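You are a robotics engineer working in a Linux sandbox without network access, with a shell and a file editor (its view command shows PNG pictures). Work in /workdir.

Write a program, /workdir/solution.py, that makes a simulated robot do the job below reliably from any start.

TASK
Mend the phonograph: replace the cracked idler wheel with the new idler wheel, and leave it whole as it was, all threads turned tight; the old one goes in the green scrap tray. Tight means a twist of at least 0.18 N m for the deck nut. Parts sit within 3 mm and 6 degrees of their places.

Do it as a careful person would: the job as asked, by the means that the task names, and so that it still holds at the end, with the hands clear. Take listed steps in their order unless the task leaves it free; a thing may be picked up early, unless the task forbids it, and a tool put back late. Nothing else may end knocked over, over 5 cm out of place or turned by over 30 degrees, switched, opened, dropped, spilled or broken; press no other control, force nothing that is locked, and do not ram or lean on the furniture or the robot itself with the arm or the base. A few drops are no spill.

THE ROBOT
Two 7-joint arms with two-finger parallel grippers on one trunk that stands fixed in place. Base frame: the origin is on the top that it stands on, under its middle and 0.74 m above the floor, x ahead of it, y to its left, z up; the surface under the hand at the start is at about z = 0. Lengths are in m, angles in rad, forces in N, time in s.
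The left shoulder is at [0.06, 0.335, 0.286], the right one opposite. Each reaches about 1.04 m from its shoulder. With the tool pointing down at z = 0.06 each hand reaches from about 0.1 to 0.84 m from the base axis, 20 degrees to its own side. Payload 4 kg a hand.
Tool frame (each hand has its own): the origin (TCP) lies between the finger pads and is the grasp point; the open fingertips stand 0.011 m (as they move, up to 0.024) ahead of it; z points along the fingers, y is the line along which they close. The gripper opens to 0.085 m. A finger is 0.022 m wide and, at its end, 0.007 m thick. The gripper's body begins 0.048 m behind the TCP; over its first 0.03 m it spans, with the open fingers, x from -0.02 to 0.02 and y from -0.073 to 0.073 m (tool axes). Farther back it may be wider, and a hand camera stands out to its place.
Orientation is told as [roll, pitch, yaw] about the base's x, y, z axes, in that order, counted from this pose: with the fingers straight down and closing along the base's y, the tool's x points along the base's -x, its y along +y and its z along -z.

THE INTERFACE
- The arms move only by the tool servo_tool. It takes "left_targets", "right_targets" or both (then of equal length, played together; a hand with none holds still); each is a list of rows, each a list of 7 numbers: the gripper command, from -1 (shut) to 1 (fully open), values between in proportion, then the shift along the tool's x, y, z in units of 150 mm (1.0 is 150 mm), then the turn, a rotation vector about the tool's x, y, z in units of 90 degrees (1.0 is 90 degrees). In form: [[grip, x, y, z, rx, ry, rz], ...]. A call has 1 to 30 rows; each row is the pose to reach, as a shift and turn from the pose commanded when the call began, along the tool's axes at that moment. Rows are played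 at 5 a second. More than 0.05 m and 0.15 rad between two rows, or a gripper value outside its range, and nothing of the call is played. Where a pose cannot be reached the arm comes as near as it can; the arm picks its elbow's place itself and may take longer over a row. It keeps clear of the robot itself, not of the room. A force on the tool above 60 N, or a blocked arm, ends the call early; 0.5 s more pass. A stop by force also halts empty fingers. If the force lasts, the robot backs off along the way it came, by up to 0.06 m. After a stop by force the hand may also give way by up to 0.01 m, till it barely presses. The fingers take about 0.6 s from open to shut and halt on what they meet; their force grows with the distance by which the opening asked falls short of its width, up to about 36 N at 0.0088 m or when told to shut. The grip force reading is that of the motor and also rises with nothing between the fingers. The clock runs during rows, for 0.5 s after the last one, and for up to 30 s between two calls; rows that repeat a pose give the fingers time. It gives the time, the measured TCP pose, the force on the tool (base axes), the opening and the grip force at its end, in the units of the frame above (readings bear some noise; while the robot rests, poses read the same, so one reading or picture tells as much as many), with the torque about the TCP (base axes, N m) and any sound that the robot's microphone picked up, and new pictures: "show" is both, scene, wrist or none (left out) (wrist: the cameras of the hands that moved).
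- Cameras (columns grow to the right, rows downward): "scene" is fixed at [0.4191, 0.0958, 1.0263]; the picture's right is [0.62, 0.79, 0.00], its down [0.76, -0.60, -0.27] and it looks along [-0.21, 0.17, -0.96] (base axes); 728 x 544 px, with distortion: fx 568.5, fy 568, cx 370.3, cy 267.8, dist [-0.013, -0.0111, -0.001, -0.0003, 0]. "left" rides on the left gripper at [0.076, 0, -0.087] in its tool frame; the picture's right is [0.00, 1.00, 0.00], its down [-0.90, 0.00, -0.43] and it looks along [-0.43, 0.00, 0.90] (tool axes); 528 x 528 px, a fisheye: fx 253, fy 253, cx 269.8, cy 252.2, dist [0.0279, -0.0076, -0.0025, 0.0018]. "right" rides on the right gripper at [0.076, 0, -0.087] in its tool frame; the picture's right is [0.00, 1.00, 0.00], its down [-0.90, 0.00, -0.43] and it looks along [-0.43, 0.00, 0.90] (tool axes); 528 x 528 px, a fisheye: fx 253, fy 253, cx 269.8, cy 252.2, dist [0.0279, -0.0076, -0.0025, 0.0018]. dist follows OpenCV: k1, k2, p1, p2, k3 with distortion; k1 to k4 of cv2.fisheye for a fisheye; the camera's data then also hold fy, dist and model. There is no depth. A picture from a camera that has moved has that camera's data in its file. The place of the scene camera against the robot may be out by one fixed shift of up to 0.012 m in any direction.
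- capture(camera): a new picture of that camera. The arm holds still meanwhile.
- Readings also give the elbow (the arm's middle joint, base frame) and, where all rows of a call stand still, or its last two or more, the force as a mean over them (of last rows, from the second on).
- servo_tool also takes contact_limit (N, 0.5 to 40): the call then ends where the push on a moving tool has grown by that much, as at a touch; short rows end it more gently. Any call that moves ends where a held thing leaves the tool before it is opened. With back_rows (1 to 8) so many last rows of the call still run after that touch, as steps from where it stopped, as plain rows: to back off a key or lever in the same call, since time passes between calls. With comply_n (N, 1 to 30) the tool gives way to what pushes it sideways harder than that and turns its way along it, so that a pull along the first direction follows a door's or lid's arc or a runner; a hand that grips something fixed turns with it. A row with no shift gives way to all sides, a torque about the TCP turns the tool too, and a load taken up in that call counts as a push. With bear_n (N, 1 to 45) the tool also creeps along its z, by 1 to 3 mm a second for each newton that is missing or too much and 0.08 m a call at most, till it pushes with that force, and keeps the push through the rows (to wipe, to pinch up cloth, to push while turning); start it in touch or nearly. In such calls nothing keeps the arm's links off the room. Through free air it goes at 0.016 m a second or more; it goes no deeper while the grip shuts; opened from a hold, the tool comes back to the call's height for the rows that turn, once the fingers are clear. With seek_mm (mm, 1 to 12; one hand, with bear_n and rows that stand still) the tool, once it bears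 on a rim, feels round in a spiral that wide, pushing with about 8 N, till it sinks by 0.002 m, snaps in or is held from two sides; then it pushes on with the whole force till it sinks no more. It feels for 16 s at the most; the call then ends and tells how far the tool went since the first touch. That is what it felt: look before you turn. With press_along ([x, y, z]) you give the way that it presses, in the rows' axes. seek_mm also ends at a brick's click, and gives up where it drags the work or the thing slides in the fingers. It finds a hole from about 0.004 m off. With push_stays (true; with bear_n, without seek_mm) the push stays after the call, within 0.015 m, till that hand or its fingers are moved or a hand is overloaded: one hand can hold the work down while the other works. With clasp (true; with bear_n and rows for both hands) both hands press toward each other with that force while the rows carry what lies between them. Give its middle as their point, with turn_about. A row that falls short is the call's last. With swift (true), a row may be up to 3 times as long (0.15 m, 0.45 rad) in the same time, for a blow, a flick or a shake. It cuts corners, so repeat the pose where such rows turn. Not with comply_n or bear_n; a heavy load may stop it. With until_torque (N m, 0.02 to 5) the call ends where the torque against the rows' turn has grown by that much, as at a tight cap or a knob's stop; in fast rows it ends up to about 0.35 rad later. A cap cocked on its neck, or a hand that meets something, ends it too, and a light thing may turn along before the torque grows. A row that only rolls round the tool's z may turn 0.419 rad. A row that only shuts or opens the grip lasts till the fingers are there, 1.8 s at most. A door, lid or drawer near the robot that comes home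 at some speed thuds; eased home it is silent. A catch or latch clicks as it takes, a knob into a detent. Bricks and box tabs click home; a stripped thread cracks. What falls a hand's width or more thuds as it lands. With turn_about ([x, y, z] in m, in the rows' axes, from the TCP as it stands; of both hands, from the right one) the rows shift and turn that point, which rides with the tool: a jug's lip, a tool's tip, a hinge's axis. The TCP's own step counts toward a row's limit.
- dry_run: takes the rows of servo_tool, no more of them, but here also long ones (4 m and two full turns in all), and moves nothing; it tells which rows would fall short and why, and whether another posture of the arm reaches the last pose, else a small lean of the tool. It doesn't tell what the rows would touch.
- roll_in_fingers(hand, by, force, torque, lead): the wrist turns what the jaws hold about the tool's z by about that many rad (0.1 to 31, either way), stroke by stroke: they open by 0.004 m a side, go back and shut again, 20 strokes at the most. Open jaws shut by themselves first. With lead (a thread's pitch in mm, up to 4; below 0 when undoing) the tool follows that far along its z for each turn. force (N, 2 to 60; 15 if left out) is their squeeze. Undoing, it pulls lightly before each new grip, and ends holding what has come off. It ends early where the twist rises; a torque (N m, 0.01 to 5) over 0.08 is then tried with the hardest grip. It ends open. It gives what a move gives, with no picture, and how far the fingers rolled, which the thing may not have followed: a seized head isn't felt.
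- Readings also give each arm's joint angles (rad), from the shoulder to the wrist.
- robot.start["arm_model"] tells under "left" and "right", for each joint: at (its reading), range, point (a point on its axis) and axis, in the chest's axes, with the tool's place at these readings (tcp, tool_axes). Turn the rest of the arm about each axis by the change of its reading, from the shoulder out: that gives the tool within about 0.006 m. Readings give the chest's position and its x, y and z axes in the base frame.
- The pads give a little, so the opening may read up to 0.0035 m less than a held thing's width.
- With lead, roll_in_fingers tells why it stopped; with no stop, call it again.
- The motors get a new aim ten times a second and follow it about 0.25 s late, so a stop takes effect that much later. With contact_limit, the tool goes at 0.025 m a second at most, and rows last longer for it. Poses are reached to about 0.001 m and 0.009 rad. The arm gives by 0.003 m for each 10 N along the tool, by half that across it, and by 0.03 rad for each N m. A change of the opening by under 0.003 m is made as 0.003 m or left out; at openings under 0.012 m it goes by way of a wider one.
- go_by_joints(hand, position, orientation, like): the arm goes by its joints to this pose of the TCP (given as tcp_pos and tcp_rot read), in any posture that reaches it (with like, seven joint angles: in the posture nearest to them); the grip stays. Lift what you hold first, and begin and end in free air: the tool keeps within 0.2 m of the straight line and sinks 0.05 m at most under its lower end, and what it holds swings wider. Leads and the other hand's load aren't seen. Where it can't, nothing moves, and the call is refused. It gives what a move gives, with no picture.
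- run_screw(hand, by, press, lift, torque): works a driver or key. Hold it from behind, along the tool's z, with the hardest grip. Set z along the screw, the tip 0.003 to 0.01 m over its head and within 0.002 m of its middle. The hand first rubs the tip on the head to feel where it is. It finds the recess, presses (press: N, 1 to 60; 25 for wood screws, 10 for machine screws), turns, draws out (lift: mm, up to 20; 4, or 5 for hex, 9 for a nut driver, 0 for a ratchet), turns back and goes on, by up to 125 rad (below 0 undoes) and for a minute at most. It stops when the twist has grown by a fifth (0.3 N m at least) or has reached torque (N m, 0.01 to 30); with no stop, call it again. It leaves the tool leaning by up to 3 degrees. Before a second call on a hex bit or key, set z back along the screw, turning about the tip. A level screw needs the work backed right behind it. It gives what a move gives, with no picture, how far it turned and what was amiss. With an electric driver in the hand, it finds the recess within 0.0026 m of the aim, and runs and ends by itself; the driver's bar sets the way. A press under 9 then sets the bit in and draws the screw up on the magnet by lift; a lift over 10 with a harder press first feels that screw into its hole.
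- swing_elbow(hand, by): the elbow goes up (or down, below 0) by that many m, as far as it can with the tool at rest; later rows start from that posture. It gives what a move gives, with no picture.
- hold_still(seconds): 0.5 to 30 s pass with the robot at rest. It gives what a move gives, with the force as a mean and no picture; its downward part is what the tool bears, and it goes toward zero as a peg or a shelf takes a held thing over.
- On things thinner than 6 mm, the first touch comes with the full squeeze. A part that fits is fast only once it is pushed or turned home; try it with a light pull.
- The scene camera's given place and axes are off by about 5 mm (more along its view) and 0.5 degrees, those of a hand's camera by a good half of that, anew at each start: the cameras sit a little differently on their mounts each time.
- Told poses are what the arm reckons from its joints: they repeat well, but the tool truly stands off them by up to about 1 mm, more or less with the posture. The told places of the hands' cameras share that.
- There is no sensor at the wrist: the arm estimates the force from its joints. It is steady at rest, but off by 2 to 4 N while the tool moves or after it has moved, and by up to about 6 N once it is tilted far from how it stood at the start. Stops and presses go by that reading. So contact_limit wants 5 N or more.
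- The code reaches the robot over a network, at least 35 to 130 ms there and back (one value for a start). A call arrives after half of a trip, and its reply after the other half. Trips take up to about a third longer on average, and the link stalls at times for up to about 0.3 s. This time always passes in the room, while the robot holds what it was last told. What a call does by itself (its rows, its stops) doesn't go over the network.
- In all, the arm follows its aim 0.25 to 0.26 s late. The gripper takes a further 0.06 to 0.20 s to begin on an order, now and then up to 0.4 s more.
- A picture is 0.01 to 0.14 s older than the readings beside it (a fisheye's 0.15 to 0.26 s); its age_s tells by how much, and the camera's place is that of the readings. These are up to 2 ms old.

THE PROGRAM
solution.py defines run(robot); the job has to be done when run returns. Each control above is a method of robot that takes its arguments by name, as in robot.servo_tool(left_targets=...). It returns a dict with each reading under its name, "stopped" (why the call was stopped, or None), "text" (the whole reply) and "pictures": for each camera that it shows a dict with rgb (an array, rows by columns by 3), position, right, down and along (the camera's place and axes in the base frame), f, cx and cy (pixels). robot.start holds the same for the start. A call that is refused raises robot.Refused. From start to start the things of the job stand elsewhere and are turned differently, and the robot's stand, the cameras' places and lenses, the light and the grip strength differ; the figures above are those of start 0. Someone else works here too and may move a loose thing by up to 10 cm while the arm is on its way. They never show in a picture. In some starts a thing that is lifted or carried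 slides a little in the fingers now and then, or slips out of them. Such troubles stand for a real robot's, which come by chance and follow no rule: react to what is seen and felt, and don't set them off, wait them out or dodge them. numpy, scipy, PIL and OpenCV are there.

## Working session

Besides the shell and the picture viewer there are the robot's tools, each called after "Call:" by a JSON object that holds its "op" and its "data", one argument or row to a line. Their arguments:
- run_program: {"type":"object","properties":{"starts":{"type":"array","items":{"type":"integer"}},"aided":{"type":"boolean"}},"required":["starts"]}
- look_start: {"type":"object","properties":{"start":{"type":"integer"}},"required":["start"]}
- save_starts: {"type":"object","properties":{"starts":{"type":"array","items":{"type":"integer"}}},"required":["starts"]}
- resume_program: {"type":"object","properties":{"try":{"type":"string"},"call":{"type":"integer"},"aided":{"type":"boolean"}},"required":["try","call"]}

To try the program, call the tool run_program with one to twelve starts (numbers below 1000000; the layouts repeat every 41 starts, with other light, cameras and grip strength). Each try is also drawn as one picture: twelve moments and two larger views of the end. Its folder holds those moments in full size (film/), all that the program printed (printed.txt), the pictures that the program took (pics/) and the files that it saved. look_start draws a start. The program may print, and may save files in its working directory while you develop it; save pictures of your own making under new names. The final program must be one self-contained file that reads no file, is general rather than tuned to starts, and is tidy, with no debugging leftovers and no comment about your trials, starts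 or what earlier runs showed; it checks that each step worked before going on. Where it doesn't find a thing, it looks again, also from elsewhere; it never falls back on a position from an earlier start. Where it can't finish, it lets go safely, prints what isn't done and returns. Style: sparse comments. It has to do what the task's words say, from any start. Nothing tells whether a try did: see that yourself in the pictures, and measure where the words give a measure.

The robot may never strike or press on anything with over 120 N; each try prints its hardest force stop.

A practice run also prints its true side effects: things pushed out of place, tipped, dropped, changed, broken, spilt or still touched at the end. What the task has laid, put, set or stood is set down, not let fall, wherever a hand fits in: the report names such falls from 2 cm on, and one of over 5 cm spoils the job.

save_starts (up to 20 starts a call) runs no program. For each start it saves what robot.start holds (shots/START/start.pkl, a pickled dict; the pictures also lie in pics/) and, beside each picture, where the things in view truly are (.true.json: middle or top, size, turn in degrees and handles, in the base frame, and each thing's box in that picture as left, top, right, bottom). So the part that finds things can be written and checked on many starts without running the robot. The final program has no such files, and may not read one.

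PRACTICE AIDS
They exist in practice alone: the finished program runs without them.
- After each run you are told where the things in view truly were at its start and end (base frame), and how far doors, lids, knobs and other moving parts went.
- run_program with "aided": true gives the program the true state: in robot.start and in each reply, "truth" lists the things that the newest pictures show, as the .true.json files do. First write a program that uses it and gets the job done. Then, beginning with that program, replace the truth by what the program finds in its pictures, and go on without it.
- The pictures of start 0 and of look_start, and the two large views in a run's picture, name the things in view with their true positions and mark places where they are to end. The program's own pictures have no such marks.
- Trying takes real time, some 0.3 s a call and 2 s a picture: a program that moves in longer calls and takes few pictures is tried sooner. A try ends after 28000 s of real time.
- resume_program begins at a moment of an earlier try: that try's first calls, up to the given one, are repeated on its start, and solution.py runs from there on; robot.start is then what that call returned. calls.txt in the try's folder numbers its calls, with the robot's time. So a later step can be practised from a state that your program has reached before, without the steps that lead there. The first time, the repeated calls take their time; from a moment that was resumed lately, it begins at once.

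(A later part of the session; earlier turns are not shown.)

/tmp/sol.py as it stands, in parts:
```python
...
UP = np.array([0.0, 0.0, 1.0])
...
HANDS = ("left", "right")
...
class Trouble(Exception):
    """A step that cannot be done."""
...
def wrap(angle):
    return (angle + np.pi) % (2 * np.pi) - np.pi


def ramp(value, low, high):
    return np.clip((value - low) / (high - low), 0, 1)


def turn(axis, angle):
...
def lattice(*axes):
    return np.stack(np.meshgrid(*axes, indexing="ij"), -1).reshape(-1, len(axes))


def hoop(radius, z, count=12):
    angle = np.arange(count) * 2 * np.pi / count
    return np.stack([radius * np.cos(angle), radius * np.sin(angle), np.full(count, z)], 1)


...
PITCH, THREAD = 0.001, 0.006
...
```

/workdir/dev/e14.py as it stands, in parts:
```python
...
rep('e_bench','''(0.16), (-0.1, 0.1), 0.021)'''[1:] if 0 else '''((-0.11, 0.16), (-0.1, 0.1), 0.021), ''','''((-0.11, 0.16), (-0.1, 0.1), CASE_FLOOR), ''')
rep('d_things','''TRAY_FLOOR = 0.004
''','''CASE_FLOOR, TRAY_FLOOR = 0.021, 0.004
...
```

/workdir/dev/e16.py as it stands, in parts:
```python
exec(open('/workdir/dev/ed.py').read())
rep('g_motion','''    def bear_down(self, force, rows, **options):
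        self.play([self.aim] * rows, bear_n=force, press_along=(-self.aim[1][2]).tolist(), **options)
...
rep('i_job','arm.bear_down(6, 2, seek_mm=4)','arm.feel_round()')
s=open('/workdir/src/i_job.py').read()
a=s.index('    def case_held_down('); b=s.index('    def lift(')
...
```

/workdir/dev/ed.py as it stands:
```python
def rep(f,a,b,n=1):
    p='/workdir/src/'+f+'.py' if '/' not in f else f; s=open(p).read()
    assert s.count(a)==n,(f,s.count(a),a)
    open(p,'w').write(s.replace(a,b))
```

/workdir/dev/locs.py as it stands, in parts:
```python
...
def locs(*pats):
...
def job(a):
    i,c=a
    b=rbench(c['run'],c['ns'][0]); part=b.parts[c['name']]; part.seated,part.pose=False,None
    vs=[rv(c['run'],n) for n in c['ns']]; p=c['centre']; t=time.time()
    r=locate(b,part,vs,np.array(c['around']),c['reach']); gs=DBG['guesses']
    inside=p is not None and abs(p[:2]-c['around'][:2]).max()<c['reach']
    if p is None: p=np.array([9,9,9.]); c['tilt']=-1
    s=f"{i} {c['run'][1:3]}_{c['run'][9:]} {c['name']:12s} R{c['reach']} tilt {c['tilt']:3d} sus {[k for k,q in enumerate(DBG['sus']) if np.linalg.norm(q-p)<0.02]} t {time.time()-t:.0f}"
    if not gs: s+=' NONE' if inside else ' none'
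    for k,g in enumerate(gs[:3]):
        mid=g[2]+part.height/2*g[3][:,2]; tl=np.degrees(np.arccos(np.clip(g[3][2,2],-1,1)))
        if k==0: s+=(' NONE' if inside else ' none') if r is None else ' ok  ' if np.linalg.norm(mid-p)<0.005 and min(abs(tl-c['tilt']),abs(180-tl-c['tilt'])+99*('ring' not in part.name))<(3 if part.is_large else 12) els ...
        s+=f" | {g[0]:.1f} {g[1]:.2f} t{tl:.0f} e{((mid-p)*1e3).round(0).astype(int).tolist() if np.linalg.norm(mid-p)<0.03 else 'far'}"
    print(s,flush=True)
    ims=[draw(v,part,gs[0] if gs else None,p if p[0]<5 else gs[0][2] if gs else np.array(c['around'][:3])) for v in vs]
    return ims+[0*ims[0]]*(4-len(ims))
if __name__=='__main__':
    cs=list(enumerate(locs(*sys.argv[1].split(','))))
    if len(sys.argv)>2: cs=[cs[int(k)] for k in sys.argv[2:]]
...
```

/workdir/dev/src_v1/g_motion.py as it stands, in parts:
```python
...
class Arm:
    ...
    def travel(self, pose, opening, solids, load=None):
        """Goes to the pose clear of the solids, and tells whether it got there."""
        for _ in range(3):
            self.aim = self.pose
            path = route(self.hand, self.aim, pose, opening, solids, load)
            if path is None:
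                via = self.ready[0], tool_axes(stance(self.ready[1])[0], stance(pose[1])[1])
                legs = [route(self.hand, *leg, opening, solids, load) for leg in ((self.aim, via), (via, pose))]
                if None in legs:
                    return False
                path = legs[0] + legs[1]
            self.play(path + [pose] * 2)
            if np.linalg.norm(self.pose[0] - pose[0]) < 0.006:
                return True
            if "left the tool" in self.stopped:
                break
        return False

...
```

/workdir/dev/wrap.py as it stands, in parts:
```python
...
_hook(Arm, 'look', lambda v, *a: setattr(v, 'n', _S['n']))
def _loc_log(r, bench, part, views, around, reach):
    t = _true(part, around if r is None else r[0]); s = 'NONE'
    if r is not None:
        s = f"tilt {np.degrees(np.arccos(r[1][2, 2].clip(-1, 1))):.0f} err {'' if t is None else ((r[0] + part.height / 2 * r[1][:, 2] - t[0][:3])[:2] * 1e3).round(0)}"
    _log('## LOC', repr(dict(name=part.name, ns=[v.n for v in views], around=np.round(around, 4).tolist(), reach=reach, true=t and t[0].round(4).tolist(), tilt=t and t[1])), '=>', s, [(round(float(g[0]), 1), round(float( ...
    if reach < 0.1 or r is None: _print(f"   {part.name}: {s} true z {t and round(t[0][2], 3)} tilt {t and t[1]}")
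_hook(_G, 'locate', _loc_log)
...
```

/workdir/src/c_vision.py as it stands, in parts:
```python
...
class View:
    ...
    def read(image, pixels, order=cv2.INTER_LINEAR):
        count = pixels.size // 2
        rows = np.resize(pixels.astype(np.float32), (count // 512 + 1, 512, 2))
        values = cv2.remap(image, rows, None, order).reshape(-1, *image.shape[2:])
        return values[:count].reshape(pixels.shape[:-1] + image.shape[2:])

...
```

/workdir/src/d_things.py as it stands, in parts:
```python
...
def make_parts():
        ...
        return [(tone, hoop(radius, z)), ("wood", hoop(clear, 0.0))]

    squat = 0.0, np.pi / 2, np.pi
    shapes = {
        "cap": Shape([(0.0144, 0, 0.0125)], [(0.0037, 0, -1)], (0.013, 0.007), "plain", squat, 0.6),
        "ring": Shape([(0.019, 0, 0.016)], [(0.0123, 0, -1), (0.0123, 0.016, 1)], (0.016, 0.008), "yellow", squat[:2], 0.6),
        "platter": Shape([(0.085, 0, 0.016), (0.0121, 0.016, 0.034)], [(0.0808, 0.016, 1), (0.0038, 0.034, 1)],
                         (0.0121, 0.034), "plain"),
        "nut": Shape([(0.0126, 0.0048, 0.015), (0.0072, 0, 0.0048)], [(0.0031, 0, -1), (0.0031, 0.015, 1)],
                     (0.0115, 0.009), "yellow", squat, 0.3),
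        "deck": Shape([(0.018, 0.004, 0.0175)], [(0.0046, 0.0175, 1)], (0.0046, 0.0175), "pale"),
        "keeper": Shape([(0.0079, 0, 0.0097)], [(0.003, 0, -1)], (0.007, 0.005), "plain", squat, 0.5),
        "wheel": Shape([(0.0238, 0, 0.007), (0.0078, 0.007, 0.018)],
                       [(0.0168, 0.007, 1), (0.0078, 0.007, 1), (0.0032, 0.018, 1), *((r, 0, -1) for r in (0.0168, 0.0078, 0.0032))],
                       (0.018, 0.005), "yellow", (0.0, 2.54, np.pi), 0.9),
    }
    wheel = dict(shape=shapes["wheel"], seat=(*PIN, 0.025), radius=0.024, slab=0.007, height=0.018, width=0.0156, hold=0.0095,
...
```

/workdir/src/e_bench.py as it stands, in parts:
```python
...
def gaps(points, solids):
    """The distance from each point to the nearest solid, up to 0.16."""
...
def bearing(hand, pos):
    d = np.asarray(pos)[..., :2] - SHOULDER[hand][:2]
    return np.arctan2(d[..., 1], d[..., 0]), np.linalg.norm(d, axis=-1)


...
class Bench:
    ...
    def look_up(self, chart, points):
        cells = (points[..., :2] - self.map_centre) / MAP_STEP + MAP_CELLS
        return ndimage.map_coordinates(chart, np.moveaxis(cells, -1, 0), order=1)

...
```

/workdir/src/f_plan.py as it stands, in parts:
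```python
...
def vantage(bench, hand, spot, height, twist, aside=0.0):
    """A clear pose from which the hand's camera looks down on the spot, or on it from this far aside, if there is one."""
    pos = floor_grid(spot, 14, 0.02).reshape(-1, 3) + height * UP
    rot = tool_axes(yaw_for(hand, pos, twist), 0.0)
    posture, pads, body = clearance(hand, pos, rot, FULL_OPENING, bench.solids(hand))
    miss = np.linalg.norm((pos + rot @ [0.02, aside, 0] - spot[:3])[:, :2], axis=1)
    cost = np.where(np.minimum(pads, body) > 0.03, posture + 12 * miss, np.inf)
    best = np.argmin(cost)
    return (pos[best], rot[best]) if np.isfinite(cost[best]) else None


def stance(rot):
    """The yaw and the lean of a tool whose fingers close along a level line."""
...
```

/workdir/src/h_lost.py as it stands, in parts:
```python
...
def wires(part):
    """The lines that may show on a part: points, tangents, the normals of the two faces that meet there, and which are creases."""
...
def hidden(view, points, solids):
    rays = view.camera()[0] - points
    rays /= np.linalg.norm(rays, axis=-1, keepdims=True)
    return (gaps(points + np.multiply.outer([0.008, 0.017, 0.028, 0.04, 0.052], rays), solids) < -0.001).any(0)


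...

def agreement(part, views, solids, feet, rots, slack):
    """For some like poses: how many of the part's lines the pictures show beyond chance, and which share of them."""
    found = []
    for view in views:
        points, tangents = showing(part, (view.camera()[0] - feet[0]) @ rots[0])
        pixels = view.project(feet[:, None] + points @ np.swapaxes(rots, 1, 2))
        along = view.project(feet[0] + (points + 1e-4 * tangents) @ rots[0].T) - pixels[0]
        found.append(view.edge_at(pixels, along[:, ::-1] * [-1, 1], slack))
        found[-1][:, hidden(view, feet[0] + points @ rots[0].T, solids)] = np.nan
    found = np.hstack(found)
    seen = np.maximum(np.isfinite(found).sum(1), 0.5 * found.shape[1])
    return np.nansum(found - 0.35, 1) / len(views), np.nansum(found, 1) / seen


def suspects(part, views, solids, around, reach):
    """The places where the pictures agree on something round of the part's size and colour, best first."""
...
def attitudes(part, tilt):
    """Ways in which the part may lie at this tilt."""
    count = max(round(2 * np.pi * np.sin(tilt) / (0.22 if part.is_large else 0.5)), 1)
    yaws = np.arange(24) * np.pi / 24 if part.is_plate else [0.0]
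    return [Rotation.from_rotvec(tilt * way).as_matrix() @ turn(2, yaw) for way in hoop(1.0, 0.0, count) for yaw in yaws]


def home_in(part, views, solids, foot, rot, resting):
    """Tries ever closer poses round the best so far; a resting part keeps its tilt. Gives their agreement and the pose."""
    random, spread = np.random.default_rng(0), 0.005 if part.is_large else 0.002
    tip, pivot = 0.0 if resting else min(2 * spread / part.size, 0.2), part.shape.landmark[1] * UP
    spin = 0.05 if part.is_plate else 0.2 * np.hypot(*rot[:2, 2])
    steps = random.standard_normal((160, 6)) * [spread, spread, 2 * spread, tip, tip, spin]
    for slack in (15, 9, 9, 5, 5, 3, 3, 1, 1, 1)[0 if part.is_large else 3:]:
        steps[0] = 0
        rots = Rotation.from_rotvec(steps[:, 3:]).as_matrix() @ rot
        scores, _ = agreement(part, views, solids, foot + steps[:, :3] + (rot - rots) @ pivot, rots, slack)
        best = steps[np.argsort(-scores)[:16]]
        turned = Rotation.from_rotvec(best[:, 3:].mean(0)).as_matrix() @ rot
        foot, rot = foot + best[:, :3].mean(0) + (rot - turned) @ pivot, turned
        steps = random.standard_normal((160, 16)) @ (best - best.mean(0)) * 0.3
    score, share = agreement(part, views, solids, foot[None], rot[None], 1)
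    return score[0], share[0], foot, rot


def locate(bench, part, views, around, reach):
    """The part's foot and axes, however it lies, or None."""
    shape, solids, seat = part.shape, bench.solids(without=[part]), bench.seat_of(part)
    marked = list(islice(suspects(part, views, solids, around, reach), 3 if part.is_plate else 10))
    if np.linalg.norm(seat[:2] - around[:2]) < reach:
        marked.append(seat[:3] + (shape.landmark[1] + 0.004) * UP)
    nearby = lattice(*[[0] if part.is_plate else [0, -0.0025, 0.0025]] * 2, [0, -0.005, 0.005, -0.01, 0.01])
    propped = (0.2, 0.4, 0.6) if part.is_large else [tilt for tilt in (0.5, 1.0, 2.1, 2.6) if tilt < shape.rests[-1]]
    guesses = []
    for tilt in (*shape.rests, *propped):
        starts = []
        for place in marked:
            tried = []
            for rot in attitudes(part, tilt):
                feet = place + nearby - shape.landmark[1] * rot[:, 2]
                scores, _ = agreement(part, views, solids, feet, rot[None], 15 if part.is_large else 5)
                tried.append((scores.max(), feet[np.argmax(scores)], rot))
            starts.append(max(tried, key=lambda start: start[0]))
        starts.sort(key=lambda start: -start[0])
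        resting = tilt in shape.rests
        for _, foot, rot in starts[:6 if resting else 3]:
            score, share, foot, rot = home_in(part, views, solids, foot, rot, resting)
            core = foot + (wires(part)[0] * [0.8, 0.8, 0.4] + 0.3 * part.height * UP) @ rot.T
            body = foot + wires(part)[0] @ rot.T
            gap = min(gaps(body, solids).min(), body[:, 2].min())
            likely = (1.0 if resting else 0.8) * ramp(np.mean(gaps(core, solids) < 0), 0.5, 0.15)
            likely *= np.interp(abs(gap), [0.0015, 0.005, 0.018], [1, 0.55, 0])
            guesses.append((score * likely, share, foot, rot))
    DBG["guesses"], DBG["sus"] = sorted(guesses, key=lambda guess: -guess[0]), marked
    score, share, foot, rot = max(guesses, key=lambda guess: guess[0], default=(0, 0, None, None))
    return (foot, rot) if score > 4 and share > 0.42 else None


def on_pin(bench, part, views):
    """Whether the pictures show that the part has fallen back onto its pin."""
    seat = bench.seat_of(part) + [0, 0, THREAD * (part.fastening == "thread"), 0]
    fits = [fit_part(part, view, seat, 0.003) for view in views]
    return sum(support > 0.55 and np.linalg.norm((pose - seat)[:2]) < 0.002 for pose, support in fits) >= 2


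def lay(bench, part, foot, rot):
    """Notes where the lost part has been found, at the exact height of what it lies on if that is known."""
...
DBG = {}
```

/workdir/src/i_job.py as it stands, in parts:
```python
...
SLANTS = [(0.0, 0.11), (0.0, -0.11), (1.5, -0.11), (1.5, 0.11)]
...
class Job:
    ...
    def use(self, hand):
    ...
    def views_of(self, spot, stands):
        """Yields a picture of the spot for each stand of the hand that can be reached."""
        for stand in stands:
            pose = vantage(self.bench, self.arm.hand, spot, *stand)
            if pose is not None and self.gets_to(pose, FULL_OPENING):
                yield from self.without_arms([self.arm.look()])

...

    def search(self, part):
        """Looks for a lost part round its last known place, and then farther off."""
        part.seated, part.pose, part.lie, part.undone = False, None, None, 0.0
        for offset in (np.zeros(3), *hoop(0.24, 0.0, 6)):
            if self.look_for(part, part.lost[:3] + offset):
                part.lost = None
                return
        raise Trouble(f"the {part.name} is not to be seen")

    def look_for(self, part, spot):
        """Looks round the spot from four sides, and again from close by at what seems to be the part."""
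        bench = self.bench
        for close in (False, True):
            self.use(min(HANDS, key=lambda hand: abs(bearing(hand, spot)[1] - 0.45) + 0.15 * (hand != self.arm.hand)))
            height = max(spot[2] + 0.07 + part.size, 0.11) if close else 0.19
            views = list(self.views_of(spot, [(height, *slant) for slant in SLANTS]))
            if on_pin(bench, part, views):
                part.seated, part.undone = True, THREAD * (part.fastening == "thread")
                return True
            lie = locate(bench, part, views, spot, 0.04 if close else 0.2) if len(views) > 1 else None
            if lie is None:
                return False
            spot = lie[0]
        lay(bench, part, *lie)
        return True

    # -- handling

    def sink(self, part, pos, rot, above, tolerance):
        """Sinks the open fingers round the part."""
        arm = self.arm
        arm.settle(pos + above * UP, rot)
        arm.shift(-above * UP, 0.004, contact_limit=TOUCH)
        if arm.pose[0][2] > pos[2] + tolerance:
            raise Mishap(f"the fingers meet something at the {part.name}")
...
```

View /workdir/pics/t.png

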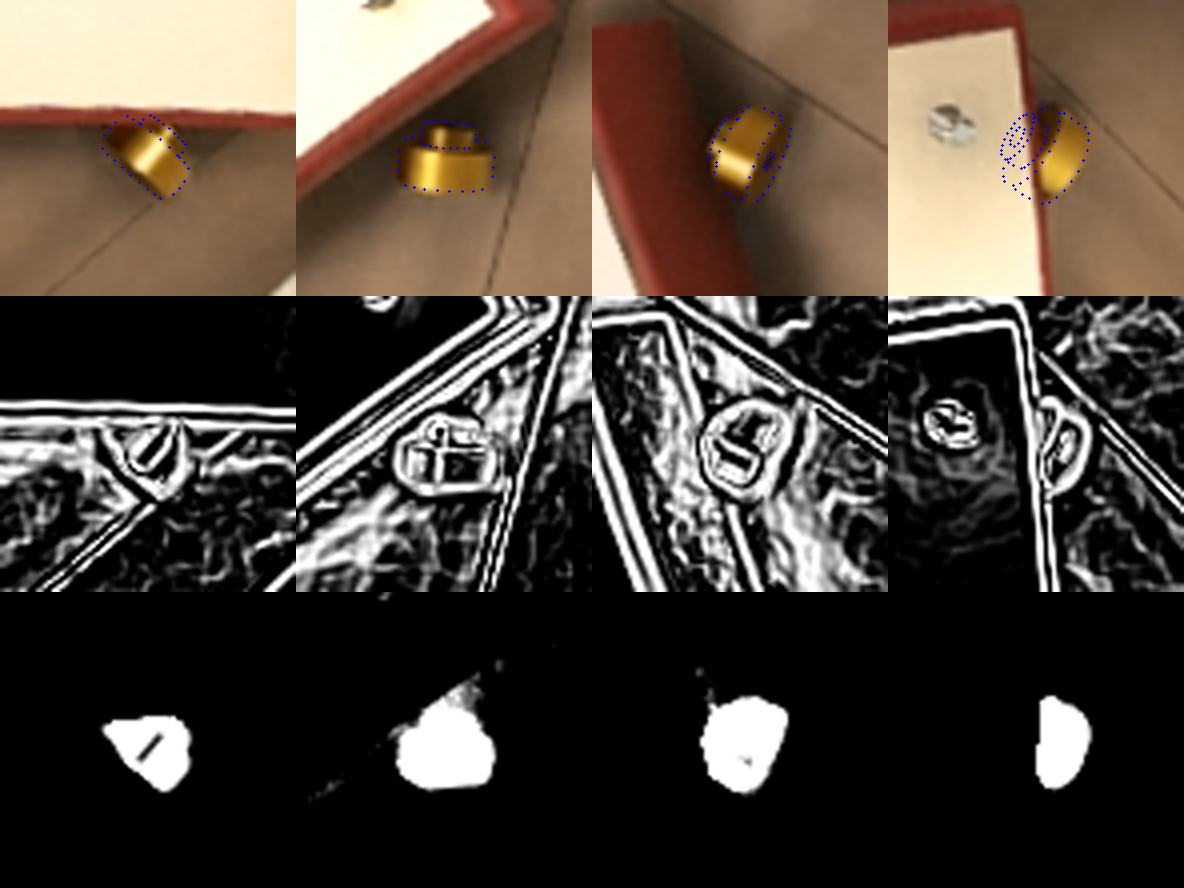

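```bash
cd /workdir; cat > /tmp/e8.py <<'EOF'
exec(open('/workdir/dev/ed.py').read())
rep('d_things','(0.0072, 0, 0.0048)','(0.0067, 0, 0.0048)')
s=open('/workdir/src/h_lost.py').read()
a=s.index('def locate('); b=s.index('def on_pin(')
s=s[:a]+'''def locate(bench, part, views, around, reach):
    """Guesses at how the part lies, each at another place and the best first: score, foot and axes."""
    shape, solids = part.shape, bench.solids(without=[part])
    screens = [solid for solid in solids if max(solid[2][:2]) + solid[3] > 0.04]
    marked = list(islice(suspects(part, views, solids, around, reach), 3 if part.is_plate else 10))
    nearby = lattice(*[[0] if part.is_plate else [0, -0.0025, 0.0025]] * 2, [0, -0.005, 0.005, -0.01, 0.01])
    propped = (0.2, 0.4, 0.6) if part.is_large else [tilt for tilt in (0.5, 1.0, 2.1, 2.6) if tilt < shape.rests[-1]]
    guesses = []
    for tilt in (*shape.rests, *propped):
        resting, starts = tilt in shape.rests, []
        for place in marked:
            tried = []
            for rot in attitudes(part, tilt):
                feet = place + nearby - shape.landmark[1] * rot[:, 2]
                scores, _ = agreement(part, views, [], feet, rot[None], 15 if part.is_large else 5)
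                tried.append((scores.max(), feet[np.argmax(scores)], rot))
            starts += best_first(tried)[:3 if resting else 1]
        for _, foot, rot in best_first(starts)[:9 if resting else 3]:
            score, share, foot, rot = home_in(part, views, screens, foot, rot, resting)
            body = foot + wires(part)[0] @ rot.T
            core = foot + (wires(part)[0] * [0.8, 0.8, 0.4] + 0.3 * part.height * UP) @ rot.T
            gap = min(gaps(body, solids).min(), body[:, 2].min())
            score *= (1.0 if resting else 0.8) * ramp(share, 0.36, 0.46) * ramp(np.mean(gaps(core, solids) < 0), 0.5, 0.15)
            guesses.append((score * np.interp(abs(gap), [0.0015, 0.005, 0.018], [1, 0.55, 0]), foot, rot))
    DBG["guesses"], DBG["sus"] = best_first(guesses), marked
    apart = []
    for guess in best_first(guesses):
        if all(np.linalg.norm(guess[1] - other[1]) > 0.03 for other in apart):
            apart.append(guess)
    return apart


'''+s[b:]
s=s.replace('''def locate(''','''def best_first(guesses):
    return sorted(guesses, key=lambda guess: -guess[0])


def locate(''')
s=s.replace('''        found[-1][:, hidden(view, feet[0] + points @ rots[0].T, solids)] = np.nan
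''','''        if screens:
            found[-1][:, hidden(view, feet[0] + points @ rots[0].T, screens)] = np.nan
''').replace('def agreement(part, views, solids,','def agreement(part, views, screens,').replace('def home_in(part, views, solids,','def home_in(part, views, screens,').replace('agreement(part, views, solids, foot','agreement(part, views, screens, foot')
open('/workdir/src/h_lost.py','w').write(s)
s=open('/workdir/src/i_job.py').read()
a=s.index('    def search('); b=s.index('    # -- handling')
s=s[:a]+'''    def search(self, part):
        """Looks for a lost part round its last known place and then farther off, and closely at whatever seems to be it."""
        part.seated, part.pose, part.lie, part.undone = False, None, None, 0.0
        for offset in (np.zeros(3), *hoop(0.24, 0.0, 6)):
            hints, finds = self.look_round(part, part.lost[:3] + offset, 0.19, 0.2), []
            for score, foot, _ in hints[:3]:
                if score > max(hints[0][0] / 2, 1.0) and not part.seated:
                    finds += self.look_round(part, foot, max(foot[2] + 0.07 + part.size, 0.11), 0.04)
            score, *lie = max(finds, key=lambda find: find[0], default=(0.0,))
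            if not part.seated and score > 5:
                lay(self.bench, part, *lie)
            if part.seated or score > 5:
                part.lost = None
                return
        raise Trouble(f"the {part.name} is not to be seen")

    def look_round(self, part, spot, height, reach):
        """Guesses at how the part lies, from four sides of the spot; notes it if the part is on its pin."""
        self.use(min(HANDS, key=lambda hand: abs(bearing(hand, spot)[1] - 0.45) + 0.15 * (hand != self.arm.hand)))
        views = list(self.views_of(spot, [(height, *slant) for slant in SLANTS]))
        if on_pin(self.bench, part, views):
            part.seated, part.undone = True, THREAD * (part.fastening == "thread")
        return locate(self.bench, part, views, spot, reach) if len(views) > 1 and not part.seated else []

'''+s[b:]
open('/workdir/src/i_job.py','w').write(s)
rep('f_plan','''    cost = np.where(np.minimum(pads, body) > 0.03, posture + 12 * miss, np.inf)
''','''    cost = np.where(np.minimum(pads, body) > 0.03, posture + 12 * miss, np.inf)
    if bench.room is not None:
        cost[bench.look_up(bench.room, pos) < 0.05] = np.inf
    if bench.leaflet is not None:
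        cost[((pos - bench.leaflet[:3]) @ turn(2, bench.leaflet[3]))[:, 1] > 0] = np.inf
''')
rep('g_motion','''            if "left the tool" in self.stopped:
''','''            if "left the tool" in self.stopped or np.linalg.norm(self.force) > 20:
''')
# dev tools
rep('/workdir/dev/wrap.py','''def _loc_log(r, bench, part, views, around, reach):
    t = _true''','''def _loc_log(r, bench, part, views, around, reach):
    sc = r[0][0] if r else 0; r = r[0][1:] if sc > 1 else None
    t = _true''')
rep('/workdir/dev/wrap.py',"[(round(float(g[0]), 1), round(float(g[1]), 2), round(np.degrees(np.arccos(g[3][2, 2].clip(-1, 1)))))","[(round(float(g[0]), 1), round(np.degrees(np.arccos(g[2][2, 2].clip(-1, 1)))))")
rep('/workdir/dev/wrap.py','{part.name}: {s} true z','{part.name}: {sc:.0f} {s} true z')
s=open('/workdir/dev/locs.py').read()
s=s.replace("gs=DBG['guesses']","gs=[(g[0],0,*g[1:]) for g in DBG['guesses']]; r=r if r and r[0][0]>(5 if c['reach']<0.1 else 1) else None").replace("{g[1]:.2f} ","")
s=s.replace("if __name__=='__main__':\n    cs=list(enumerate(locs(*sys.argv[1].split(','))))","""def old():
    g={'__name__':'x'}; exec(open('/workdir/dev/fell.py').read(),g); out=[]
    for c in g['cases']('025_*'):
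        p=g['tcentre'](c); out+=[dict(c,centre=p,around=(p+d).tolist(),reach=R) for d,R in(([0.03,-0.04,0],0.2),([0.003,-0.002,0],0.04))]
    return out
if __name__=='__main__':
    cs=list(enumerate(old() if sys.argv[1]=='old' else locs(*sys.argv[1].split(','))))""")
open('/workdir/dev/locs.py','w').write(s)
EOF
python /tmp/e8.py; OMP_NUM_THREADS=1 python dev/locs.py '028_*' | sort -n | sed -n 3,30p;  OMP_NUM_THREADS=1 python dev/locs.py old | sort -n
```

```text
2 28_112 platter      R0.2 tilt  23 sus [0] t 4 ok   | 18.8 t23 e[2, 1, -1] | 18.7 t23 e[2, 1, 0] | 13.6 t20 e[3, 1, -1]
3 28_112 platter      R0.04 tilt  23 sus [0, 1, 3, 5, 8] t 2 ok   | 20.2 t23 e[2, 1, -1] | 19.3 t23 e[2, 1, -1] | 19.3 t23 e[2, 1, 0]
4 28_112 platter      R0.2 tilt   0 sus [0] t 3 ok   | 30.8 t0 e[1, 2, 0] | 24.9 t0 e[1, 2, 0] | 23.7 t1 e[2, 2, 0]
5 28_112 platter      R0.04 tilt   0 sus [0, 1, 3, 5, 8] t 2 ok   | 29.9 t0 e[1, 2, 0] | 29.8 t0 e[1, 2, 0] | 29.8 t0 e[1, 2, 0]
6 28_112 deck plate   R0.2 tilt   3 sus [0] t 6 ok   | 28.1 t3 e[2, 0, 1] | 25.4 t3 e[2, 0, 1] | 0.8 t0 e[1, 0, 0]
7 28_112 deck plate   R0.04 tilt   3 sus [0] t 5 ok   | 28.3 t3 e[2, 0, 2] | 7.0 t6 e[2, -1, 0] | 2.2 t0 e[3, 0, 1]
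8 28_112 deck plate   R0.2 tilt   0 sus [1] t 5 ok   | 57.9 t0 e[2, 2, 2] | 56.3 t0 e[2, 2, 2] | 55.3 t0 e[2, 2, 2]
9 28_112 deck plate   R0.04 tilt   0 sus [0, 1] t 4 ok   | 58.8 t0 e[2, 2, 2] | 58.5 t0 e[2, 1, 2] | 58.5 t0 e[2, 1, 2]
10 28_113 front nut    R0.2 tilt   0 sus [0] t 3 ok   | 18.8 t0 e[0, 1, -1] | 14.8 t5 e[0, 0, -1] | 10.0 t19 e[-1, 3, 0]
11 28_113 front nut    R0.04 tilt   0 sus [0, 1, 4, 5, 8] t 3 ok   | 15.8 t0 e[0, 0, 0] | 12.6 t0 e[0, 1, -1] | 12.4 t5 e[0, 0, 0]
12 28_114 rear nut     R0.2 tilt  90 sus [1] t 3 NONE | 0.2 t3 efar | 0.0 t129 efar | -0.0 t0 efar
13 28_114 rear nut     R0.2 tilt  90 sus [] t 3 BAD  | 2.2 t0 efar | 0.6 t42 efar | 0.0 t16 efar
14 28_114 rear nut     R0.2 tilt  90 sus [] t 3 none | 0.3 t0 efar | 0.2 t90 efar | 0.1 t156 efar
15 28_114 rear nut     R0.2 tilt  90 sus [] t 3 BAD  | 2.1 t53 efar | 1.3 t145 efar | 0.8 t49 efar
16 28_114 rear nut     R0.2 tilt  90 sus [] t 3 none | 0.0 t0 efar | -0.0 t0 efar | -0.0 t0 efar
17 28_114 rear nut     R0.2 tilt  90 sus [0, 2, 8] t 3 near | 7.5 t90 e[-4, -2, 3] | 7.1 t90 e[-4, -2, 2] | 6.2 t90 e[-4, -2, 3]
18 28_114 rear nut     R0.2 tilt  90 sus [0, 3, 6] t 2 ok   | 4.0 t90 e[0, -1, 2] | 3.1 t33 e[-4, 3, -6] | 2.7 t31 e[-4, 2, -4]
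19 28_115 spindle cap  R0.2 tilt   0 sus [0] t 3 ok   | 16.8 t0 e[0, 0, -2] | 14.4 t180 e[0, 0, -5] | 11.8 t2 e[0, 0, -2]
20 28_115 spindle cap  R0.04 tilt   0 sus [0, 1, 3, 4, 8] t 2 ok   | 17.4 t0 e[1, 0, -1] | 14.2 t0 e[1, -1, -1] | 14.0 t1 e[1, 0, -1]
21 28_115 keeper cap   R0.2 tilt   0 sus [1] t 3 ok   | 8.2 t0 e[0, 0, 0] | 7.4 t8 e[0, 0, 0] | 4.9 t28 e[-1, 0, 2]
22 28_115 keeper cap   R0.04 tilt   0 sus [0, 7] t 2 ok   | 10.0 t0 e[0, 0, 0] | 8.1 t3 e[0, 0, 0] | 6.1 t180 e[0, 0, 0]
23 28_115 rear nut     R0.2 tilt   0 sus [0, 1, 3, 5, 6, 8] t 3 ok   | 20.5 t0 e[0, -1, -1] | 20.4 t0 e[0, -1, -1] | 17.0 t3 e[0, 0, -1]
24 28_115 rear nut     R0.04 tilt   0 sus [0, 1, 2, 3, 4, 7] t 2 ok   | 19.2 t0 e[0, -1, -1] | 16.0 t0 e[0, 0, -1] | 16.0 t2 e[0, -1, -1]
0 25_100 deck plate   R0.2 tilt   0 sus [0] t 6 ok   | 61.1 t0 e[0, 1, 1] | 61.0 t0 e[0, 1, 1] | 45.9 t0 e[0, 1, 2]
1 25_100 deck plate   R0.04 tilt   0 sus [0, 1] t 5 ok   | 61.1 t0 e[0, 1, 1] | 61.1 t0 e[0, 1, 1] | 61.1 t0 e[0, 1, 1]
2 25_100 new wheel    R0.2 tilt  28 sus [0] t 3 ok   | 32.1 t27 e[0, 1, -1] | 16.1 t34 e[0, 0, -1] | 12.4 t153 e[-1, -4, -11]
3 25_100 new wheel    R0.04 tilt  28 sus [0, 6] t 3 ok   | 32.1 t27 e[0, 1, -1] | 12.7 t153 e[-1, -4, -11] | 9.4 t38 e[0, 0, 0]
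4 25_101 adaptor ring R0.2 tilt   0 sus [0] t 2 ok   | 19.6 t0 e[0, 0, 0] | 13.6 t9 e[0, -1, 1] | 4.9 t22 e[2, 2, 1]
5 25_101 adaptor ring R0.04 tilt   0 sus [0, 7, 9] t 2 ok   | 19.7 t0 e[0, 0, 0] | 13.6 t8 e[0, 0, 1] | 3.8 t29 e[0, 2, 2]
6 25_101 platter      R0.2 tilt   0 sus [0, 1] t 3 ok   | 27.2 t0 e[1, 1, 0] | 27.2 t0 e[1, 1, 0] | 27.2 t0 e[1, 1, 0]
7 25_101 platter      R0.04 tilt   0 sus [0, 2, 7, 9] t 2 ok   | 27.2 t0 e[1, 1, 0] | 27.2 t0 e[1, 1, 0] | 27.2 t0 e[1, 1, 0]
8 25_101 front nut    R0.2 tilt   0 sus [5] t 3 ok   | 12.5 t0 e[0, 1, -1] | 7.4 t6 e[1, 1, -1] | 1.2 t180 efar
9 25_101 front nut    R0.04 tilt   0 sus [0, 1, 3, 5] t 2 ok   | 12.6 t0 e[0, 1, -1] | 12.5 t0 e[0, 1, -1] | 9.6 t2 e[0, 1, -1]
10 25_101 keeper cap   R0.2 tilt   0 sus [] t 3 BAD  | 2.2 t42 efar | 2.0 t31 efar | 1.8 t0 efar
11 25_101 keeper cap   R0.04 tilt   0 sus [4, 7] t 2 NONE | 1.5 t39 efar | 1.2 t12 efar | 0.5 t13 efar
12 25_101 old wheel    R0.2 tilt 180 sus [0] t 3 ok   | 28.8 t180 e[0, -1, -1] | 23.1 t178 e[0, -1, -1] | 14.5 t22 e[1, 0, 8]
13 25_101 old wheel    R0.04 tilt 180 sus [0, 1, 4, 5] t 3 ok   | 28.8 t180 e[0, -1, -1] | 22.9 t175 e[0, -1, 0] | 17.4 t0 e[0, -1, 8]
14 25_102 spindle cap  R0.2 tilt 180 sus [1] t 3 ok   | 18.6 t180 e[0, 0, -1] | 16.2 t0 e[0, 0, 1] | 15.8 t174 e[0, -1, -1]
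15 25_102 spindle cap  R0.04 tilt 180 sus [0, 2, 4, 7] t 2 ok   | 18.3 t180 e[0, 0, -1] | 16.2 t175 e[0, -1, -1] | 16.1 t0 e[0, 0, 1]
16 25_102 adaptor ring R0.2 tilt   0 sus [0] t 2 ok   | 21.3 t0 e[0, 0, 0] | 16.9 t3 e[0, 1, 0] | 4.1 t25 e[-1, 1, 1]
17 25_102 adaptor ring R0.04 tilt   0 sus [0, 1, 7] t 2 ok   | 21.2 t0 e[0, 0, 0] | 16.4 t3 e[0, 1, -1] | 3.9 t24 e[-2, 2, 1]
18 25_102 platter      R0.2 tilt   0 sus [] t 4 NONE | -0.0 t0 efar | -0.0 t0 efar | -0.0 t0 efar
19 25_102 platter      R0.04 tilt   0 sus [0, 4, 8] t 2 ok   | 18.7 t0 e[0, 0, 0] | 15.2 t0 e[-1, 0, -1] | 13.0 t0 e[-1, 0, -1]
20 25_102 deck plate   R0.2 tilt  17 sus [] t 6 NONE | -0.0 t0 efar | -0.0 t0 efar | -0.0 t0 efar
21 25_102 deck plate   R0.04 tilt  17 sus [0, 1] t 5 ok   | 46.4 t17 e[0, 0, 0] | 46.4 t17 e[0, 0, 0] | 46.4 t17 e[0, 0, 0]
22 25_103 adaptor ring R0.2 tilt  37 sus [2, 9] t 2 ok   | 16.4 t36 e[0, 0, -1] | 14.9 t36 e[0, 0, 0] | 1.7 t33 e[1, 0, -5]
23 25_103 adaptor ring R0.04 tilt  37 sus [0, 3] t 2 ok   | 15.9 t36 e[0, 0, -1] | 9.3 t38 e[0, 1, -2] | 7.3 t40 e[1, -1, 2]
24 25_104 spindle cap  R0.2 tilt 180 sus [5] t 4 ok   | 12.5 t180 e[0, 1, -1] | 8.8 t0 e[0, 1, 2] | 8.0 t168 e[0, 0, -1]
25 25_104 spindle cap  R0.04 tilt 180 sus [0, 8] t 2 ok   | 12.4 t180 e[0, 1, -1] | 9.1 t172 e[0, 0, -1] | 8.8 t0 e[0, 1, 2]
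26 25_105 spindle cap  R0.2 tilt  84 sus [1] t 3 near | 7.9 t90 e[-4, -1, -3] | 7.4 t90 e[-1, -1, -4] | 7.4 t90 e[-3, -1, -3]
27 25_105 spindle cap  R0.04 tilt  84 sus [0, 1, 2, 3, 4, 5, 6] t 2 ok   | 8.4 t90 e[-1, 0, -3] | 8.2 t90 e[-3, -1, -2] | 7.8 t90 e[-4, -2, -3]
28 25_106 front nut    R0.2 tilt   0 sus [2] t 3 ok   | 20.2 t0 e[-1, 0, 0] | 15.9 t2 e[0, 0, -1] | 9.2 t21 e[0, -2, -1]
29 25_106 front nut    R0.04 tilt   0 sus [0, 7] t 3 ok   | 20.2 t0 e[-1, 0, -1] | 15.4 t8 e[0, -1, -1] | 11.2 t17 e[-1, -2, -1]
30 25_106 front nut    R0.2 tilt 180 sus [1] t 3 ok   | 17.7 t180 e[0, -1, -2] | 11.5 t177 e[-1, 0, -2] | 10.3 t0 e[0, 0, -5]
31 25_106 front nut    R0.04 tilt 180 sus [0, 1, 8] t 3 ok   | 17.8 t180 e[0, -1, -2] | 17.7 t180 e[0, -1, -2] | 11.5 t0 e[1, 0, -3]
32 25_106 platter      R0.2 tilt   0 sus [0, 6] t 4 ok   | 30.5 t0 e[-1, 0, 0] | 30.4 t0 e[-1, 0, 0] | 25.3 t0 e[-1, 0, 0]
33 25_106 platter      R0.04 tilt   0 sus [0, 1, 4, 6, 7, 8, 9] t 2 ok   | 30.7 t0 e[-1, 0, 0] | 30.6 t0 e[-1, 0, 0] | 30.6 t0 e[-1, 0, 0]
34 25_107 adaptor ring R0.2 tilt   0 sus [0] t 2 ok   | 20.9 t0 e[0, 0, -1] | 14.2 t6 e[0, -1, -1] | 5.9 t23 e[0, 1, 2]
35 25_107 adaptor ring R0.04 tilt   0 sus [0, 1, 4, 6] t 1 ok   | 20.9 t0 e[0, 0, -1] | 15.6 t5 e[0, -1, 0] | 8.3 t20 e[0, 1, 3]
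36 25_107 rear nut     R0.2 tilt 180 sus [0] t 3 ok   | 14.3 t180 e[0, 0, -1] | 11.9 t177 e[0, 0, -1] | 8.9 t0 e[0, 0, -5]
37 25_107 rear nut     R0.04 tilt 180 sus [0, 3, 5] t 2 ok   | 14.3 t180 e[0, 0, -1] | 11.0 t178 e[0, 0, -1] | 9.2 t0 e[0, 0, -5]
38 25_108 deck plate   R0.2 tilt   0 sus [0] t 6 ok   | 64.6 t0 e[0, 0, 1] | 64.6 t0 e[0, 0, 1] | 51.9 t0 e[0, 0, 1]
39 25_108 deck plate   R0.04 tilt   0 sus [0] t 5 ok   | 64.6 t0 e[0, 0, 1] | 64.6 t0 e[0, 0, 1] | 64.6 t0 e[0, 0, 1]
40 25_108 keeper cap   R0.2 tilt   0 sus [0] t 4 ok   | 12.5 t0 e[-1, 0, 0] | 9.8 t2 e[0, 0, 0] | 8.9 t180 e[-1, 0, 0]
41 25_108 keeper cap   R0.04 tilt   0 sus [0, 2, 7] t 2 ok   | 12.5 t0 e[-1, 0, 0] | 12.5 t0 e[-1, 0, 0] | 10.5 t3 e[-1, 0, 0]
42 25_109 adaptor ring R0.2 tilt   0 sus [0] t 2 ok   | 21.5 t0 e[1, 0, 0] | 17.1 t1 e[1, 1, 0] | 8.5 t18 e[2, 2, 2]
43 25_109 adaptor ring R0.04 tilt   0 sus [0, 2, 7] t 2 ok   | 21.5 t0 e[1, 1, 0] | 13.8 t7 e[1, 0, 0] | 6.0 t22 e[0, 3, 0]
44 25_109 platter      R0.2 tilt   0 sus [0, 4, 8] t 3 ok   | 30.8 t0 e[0, 0, -1] | 30.8 t0 e[0, 0, -1] | 30.8 t0 e[0, 0, -1]
45 25_109 platter      R0.04 tilt   0 sus [1, 2] t 2 ok   | 30.8 t0 e[0, 0, -1] | 30.8 t0 e[0, 0, -1] | 30.8 t0 e[0, 0, -1]
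46 25_109 front nut    R0.2 tilt   0 sus [0] t 3 ok   | 15.6 t0 e[-1, 0, -1] | 12.0 t7 e[-1, -1, -1] | 10.3 t15 e[-1, -2, 1]
47 25_109 front nut    R0.04 tilt   0 sus [0, 7] t 3 ok   | 15.6 t0 e[-1, 0, 0] | 12.6 t5 e[-1, -1, 0] | 10.3 t14 e[1, 0, 0]
48 25_110 deck plate   R0.2 tilt   0 sus [0] t 6 ok   | 58.5 t0 e[1, 0, 1] | 58.5 t0 e[1, 0, 1] | 46.8 t0 e[1, 0, 1]
49 25_110 deck plate   R0.04 tilt   0 sus [0] t 5 ok   | 58.6 t0 e[1, 0, 1] | 58.5 t0 e[1, 0, 1] | 58.4 t0 e[1, 0, 1]
50 25_110 old wheel    R0.2 tilt 146 sus [1] t 3 ok   | 31.7 t146 e[0, 0, -2] | 25.4 t146 e[0, 0, -2] | 25.2 t146 e[0, 0, -2]
51 25_110 old wheel    R0.04 tilt 146 sus [0, 6] t 3 ok   | 31.7 t146 e[0, 0, -2] | 25.5 t146 e[0, 0, -2] | 22.9 t143 e[0, 0, -2]
52 25_111 deck plate   R0.2 tilt   5 sus [1] t 6 ok   | 42.9 t6 e[0, 0, 2] | 3.0 t0 e[0, -2, 3] | 1.5 t0 e[0, -2, 2]
53 25_111 deck plate   R0.04 tilt   5 sus [0, 1] t 5 ok   | 46.7 t5 e[0, 0, 1] | 16.5 t7 e[-1, 0, 5] | 3.3 t0 e[0, -2, 3]
```

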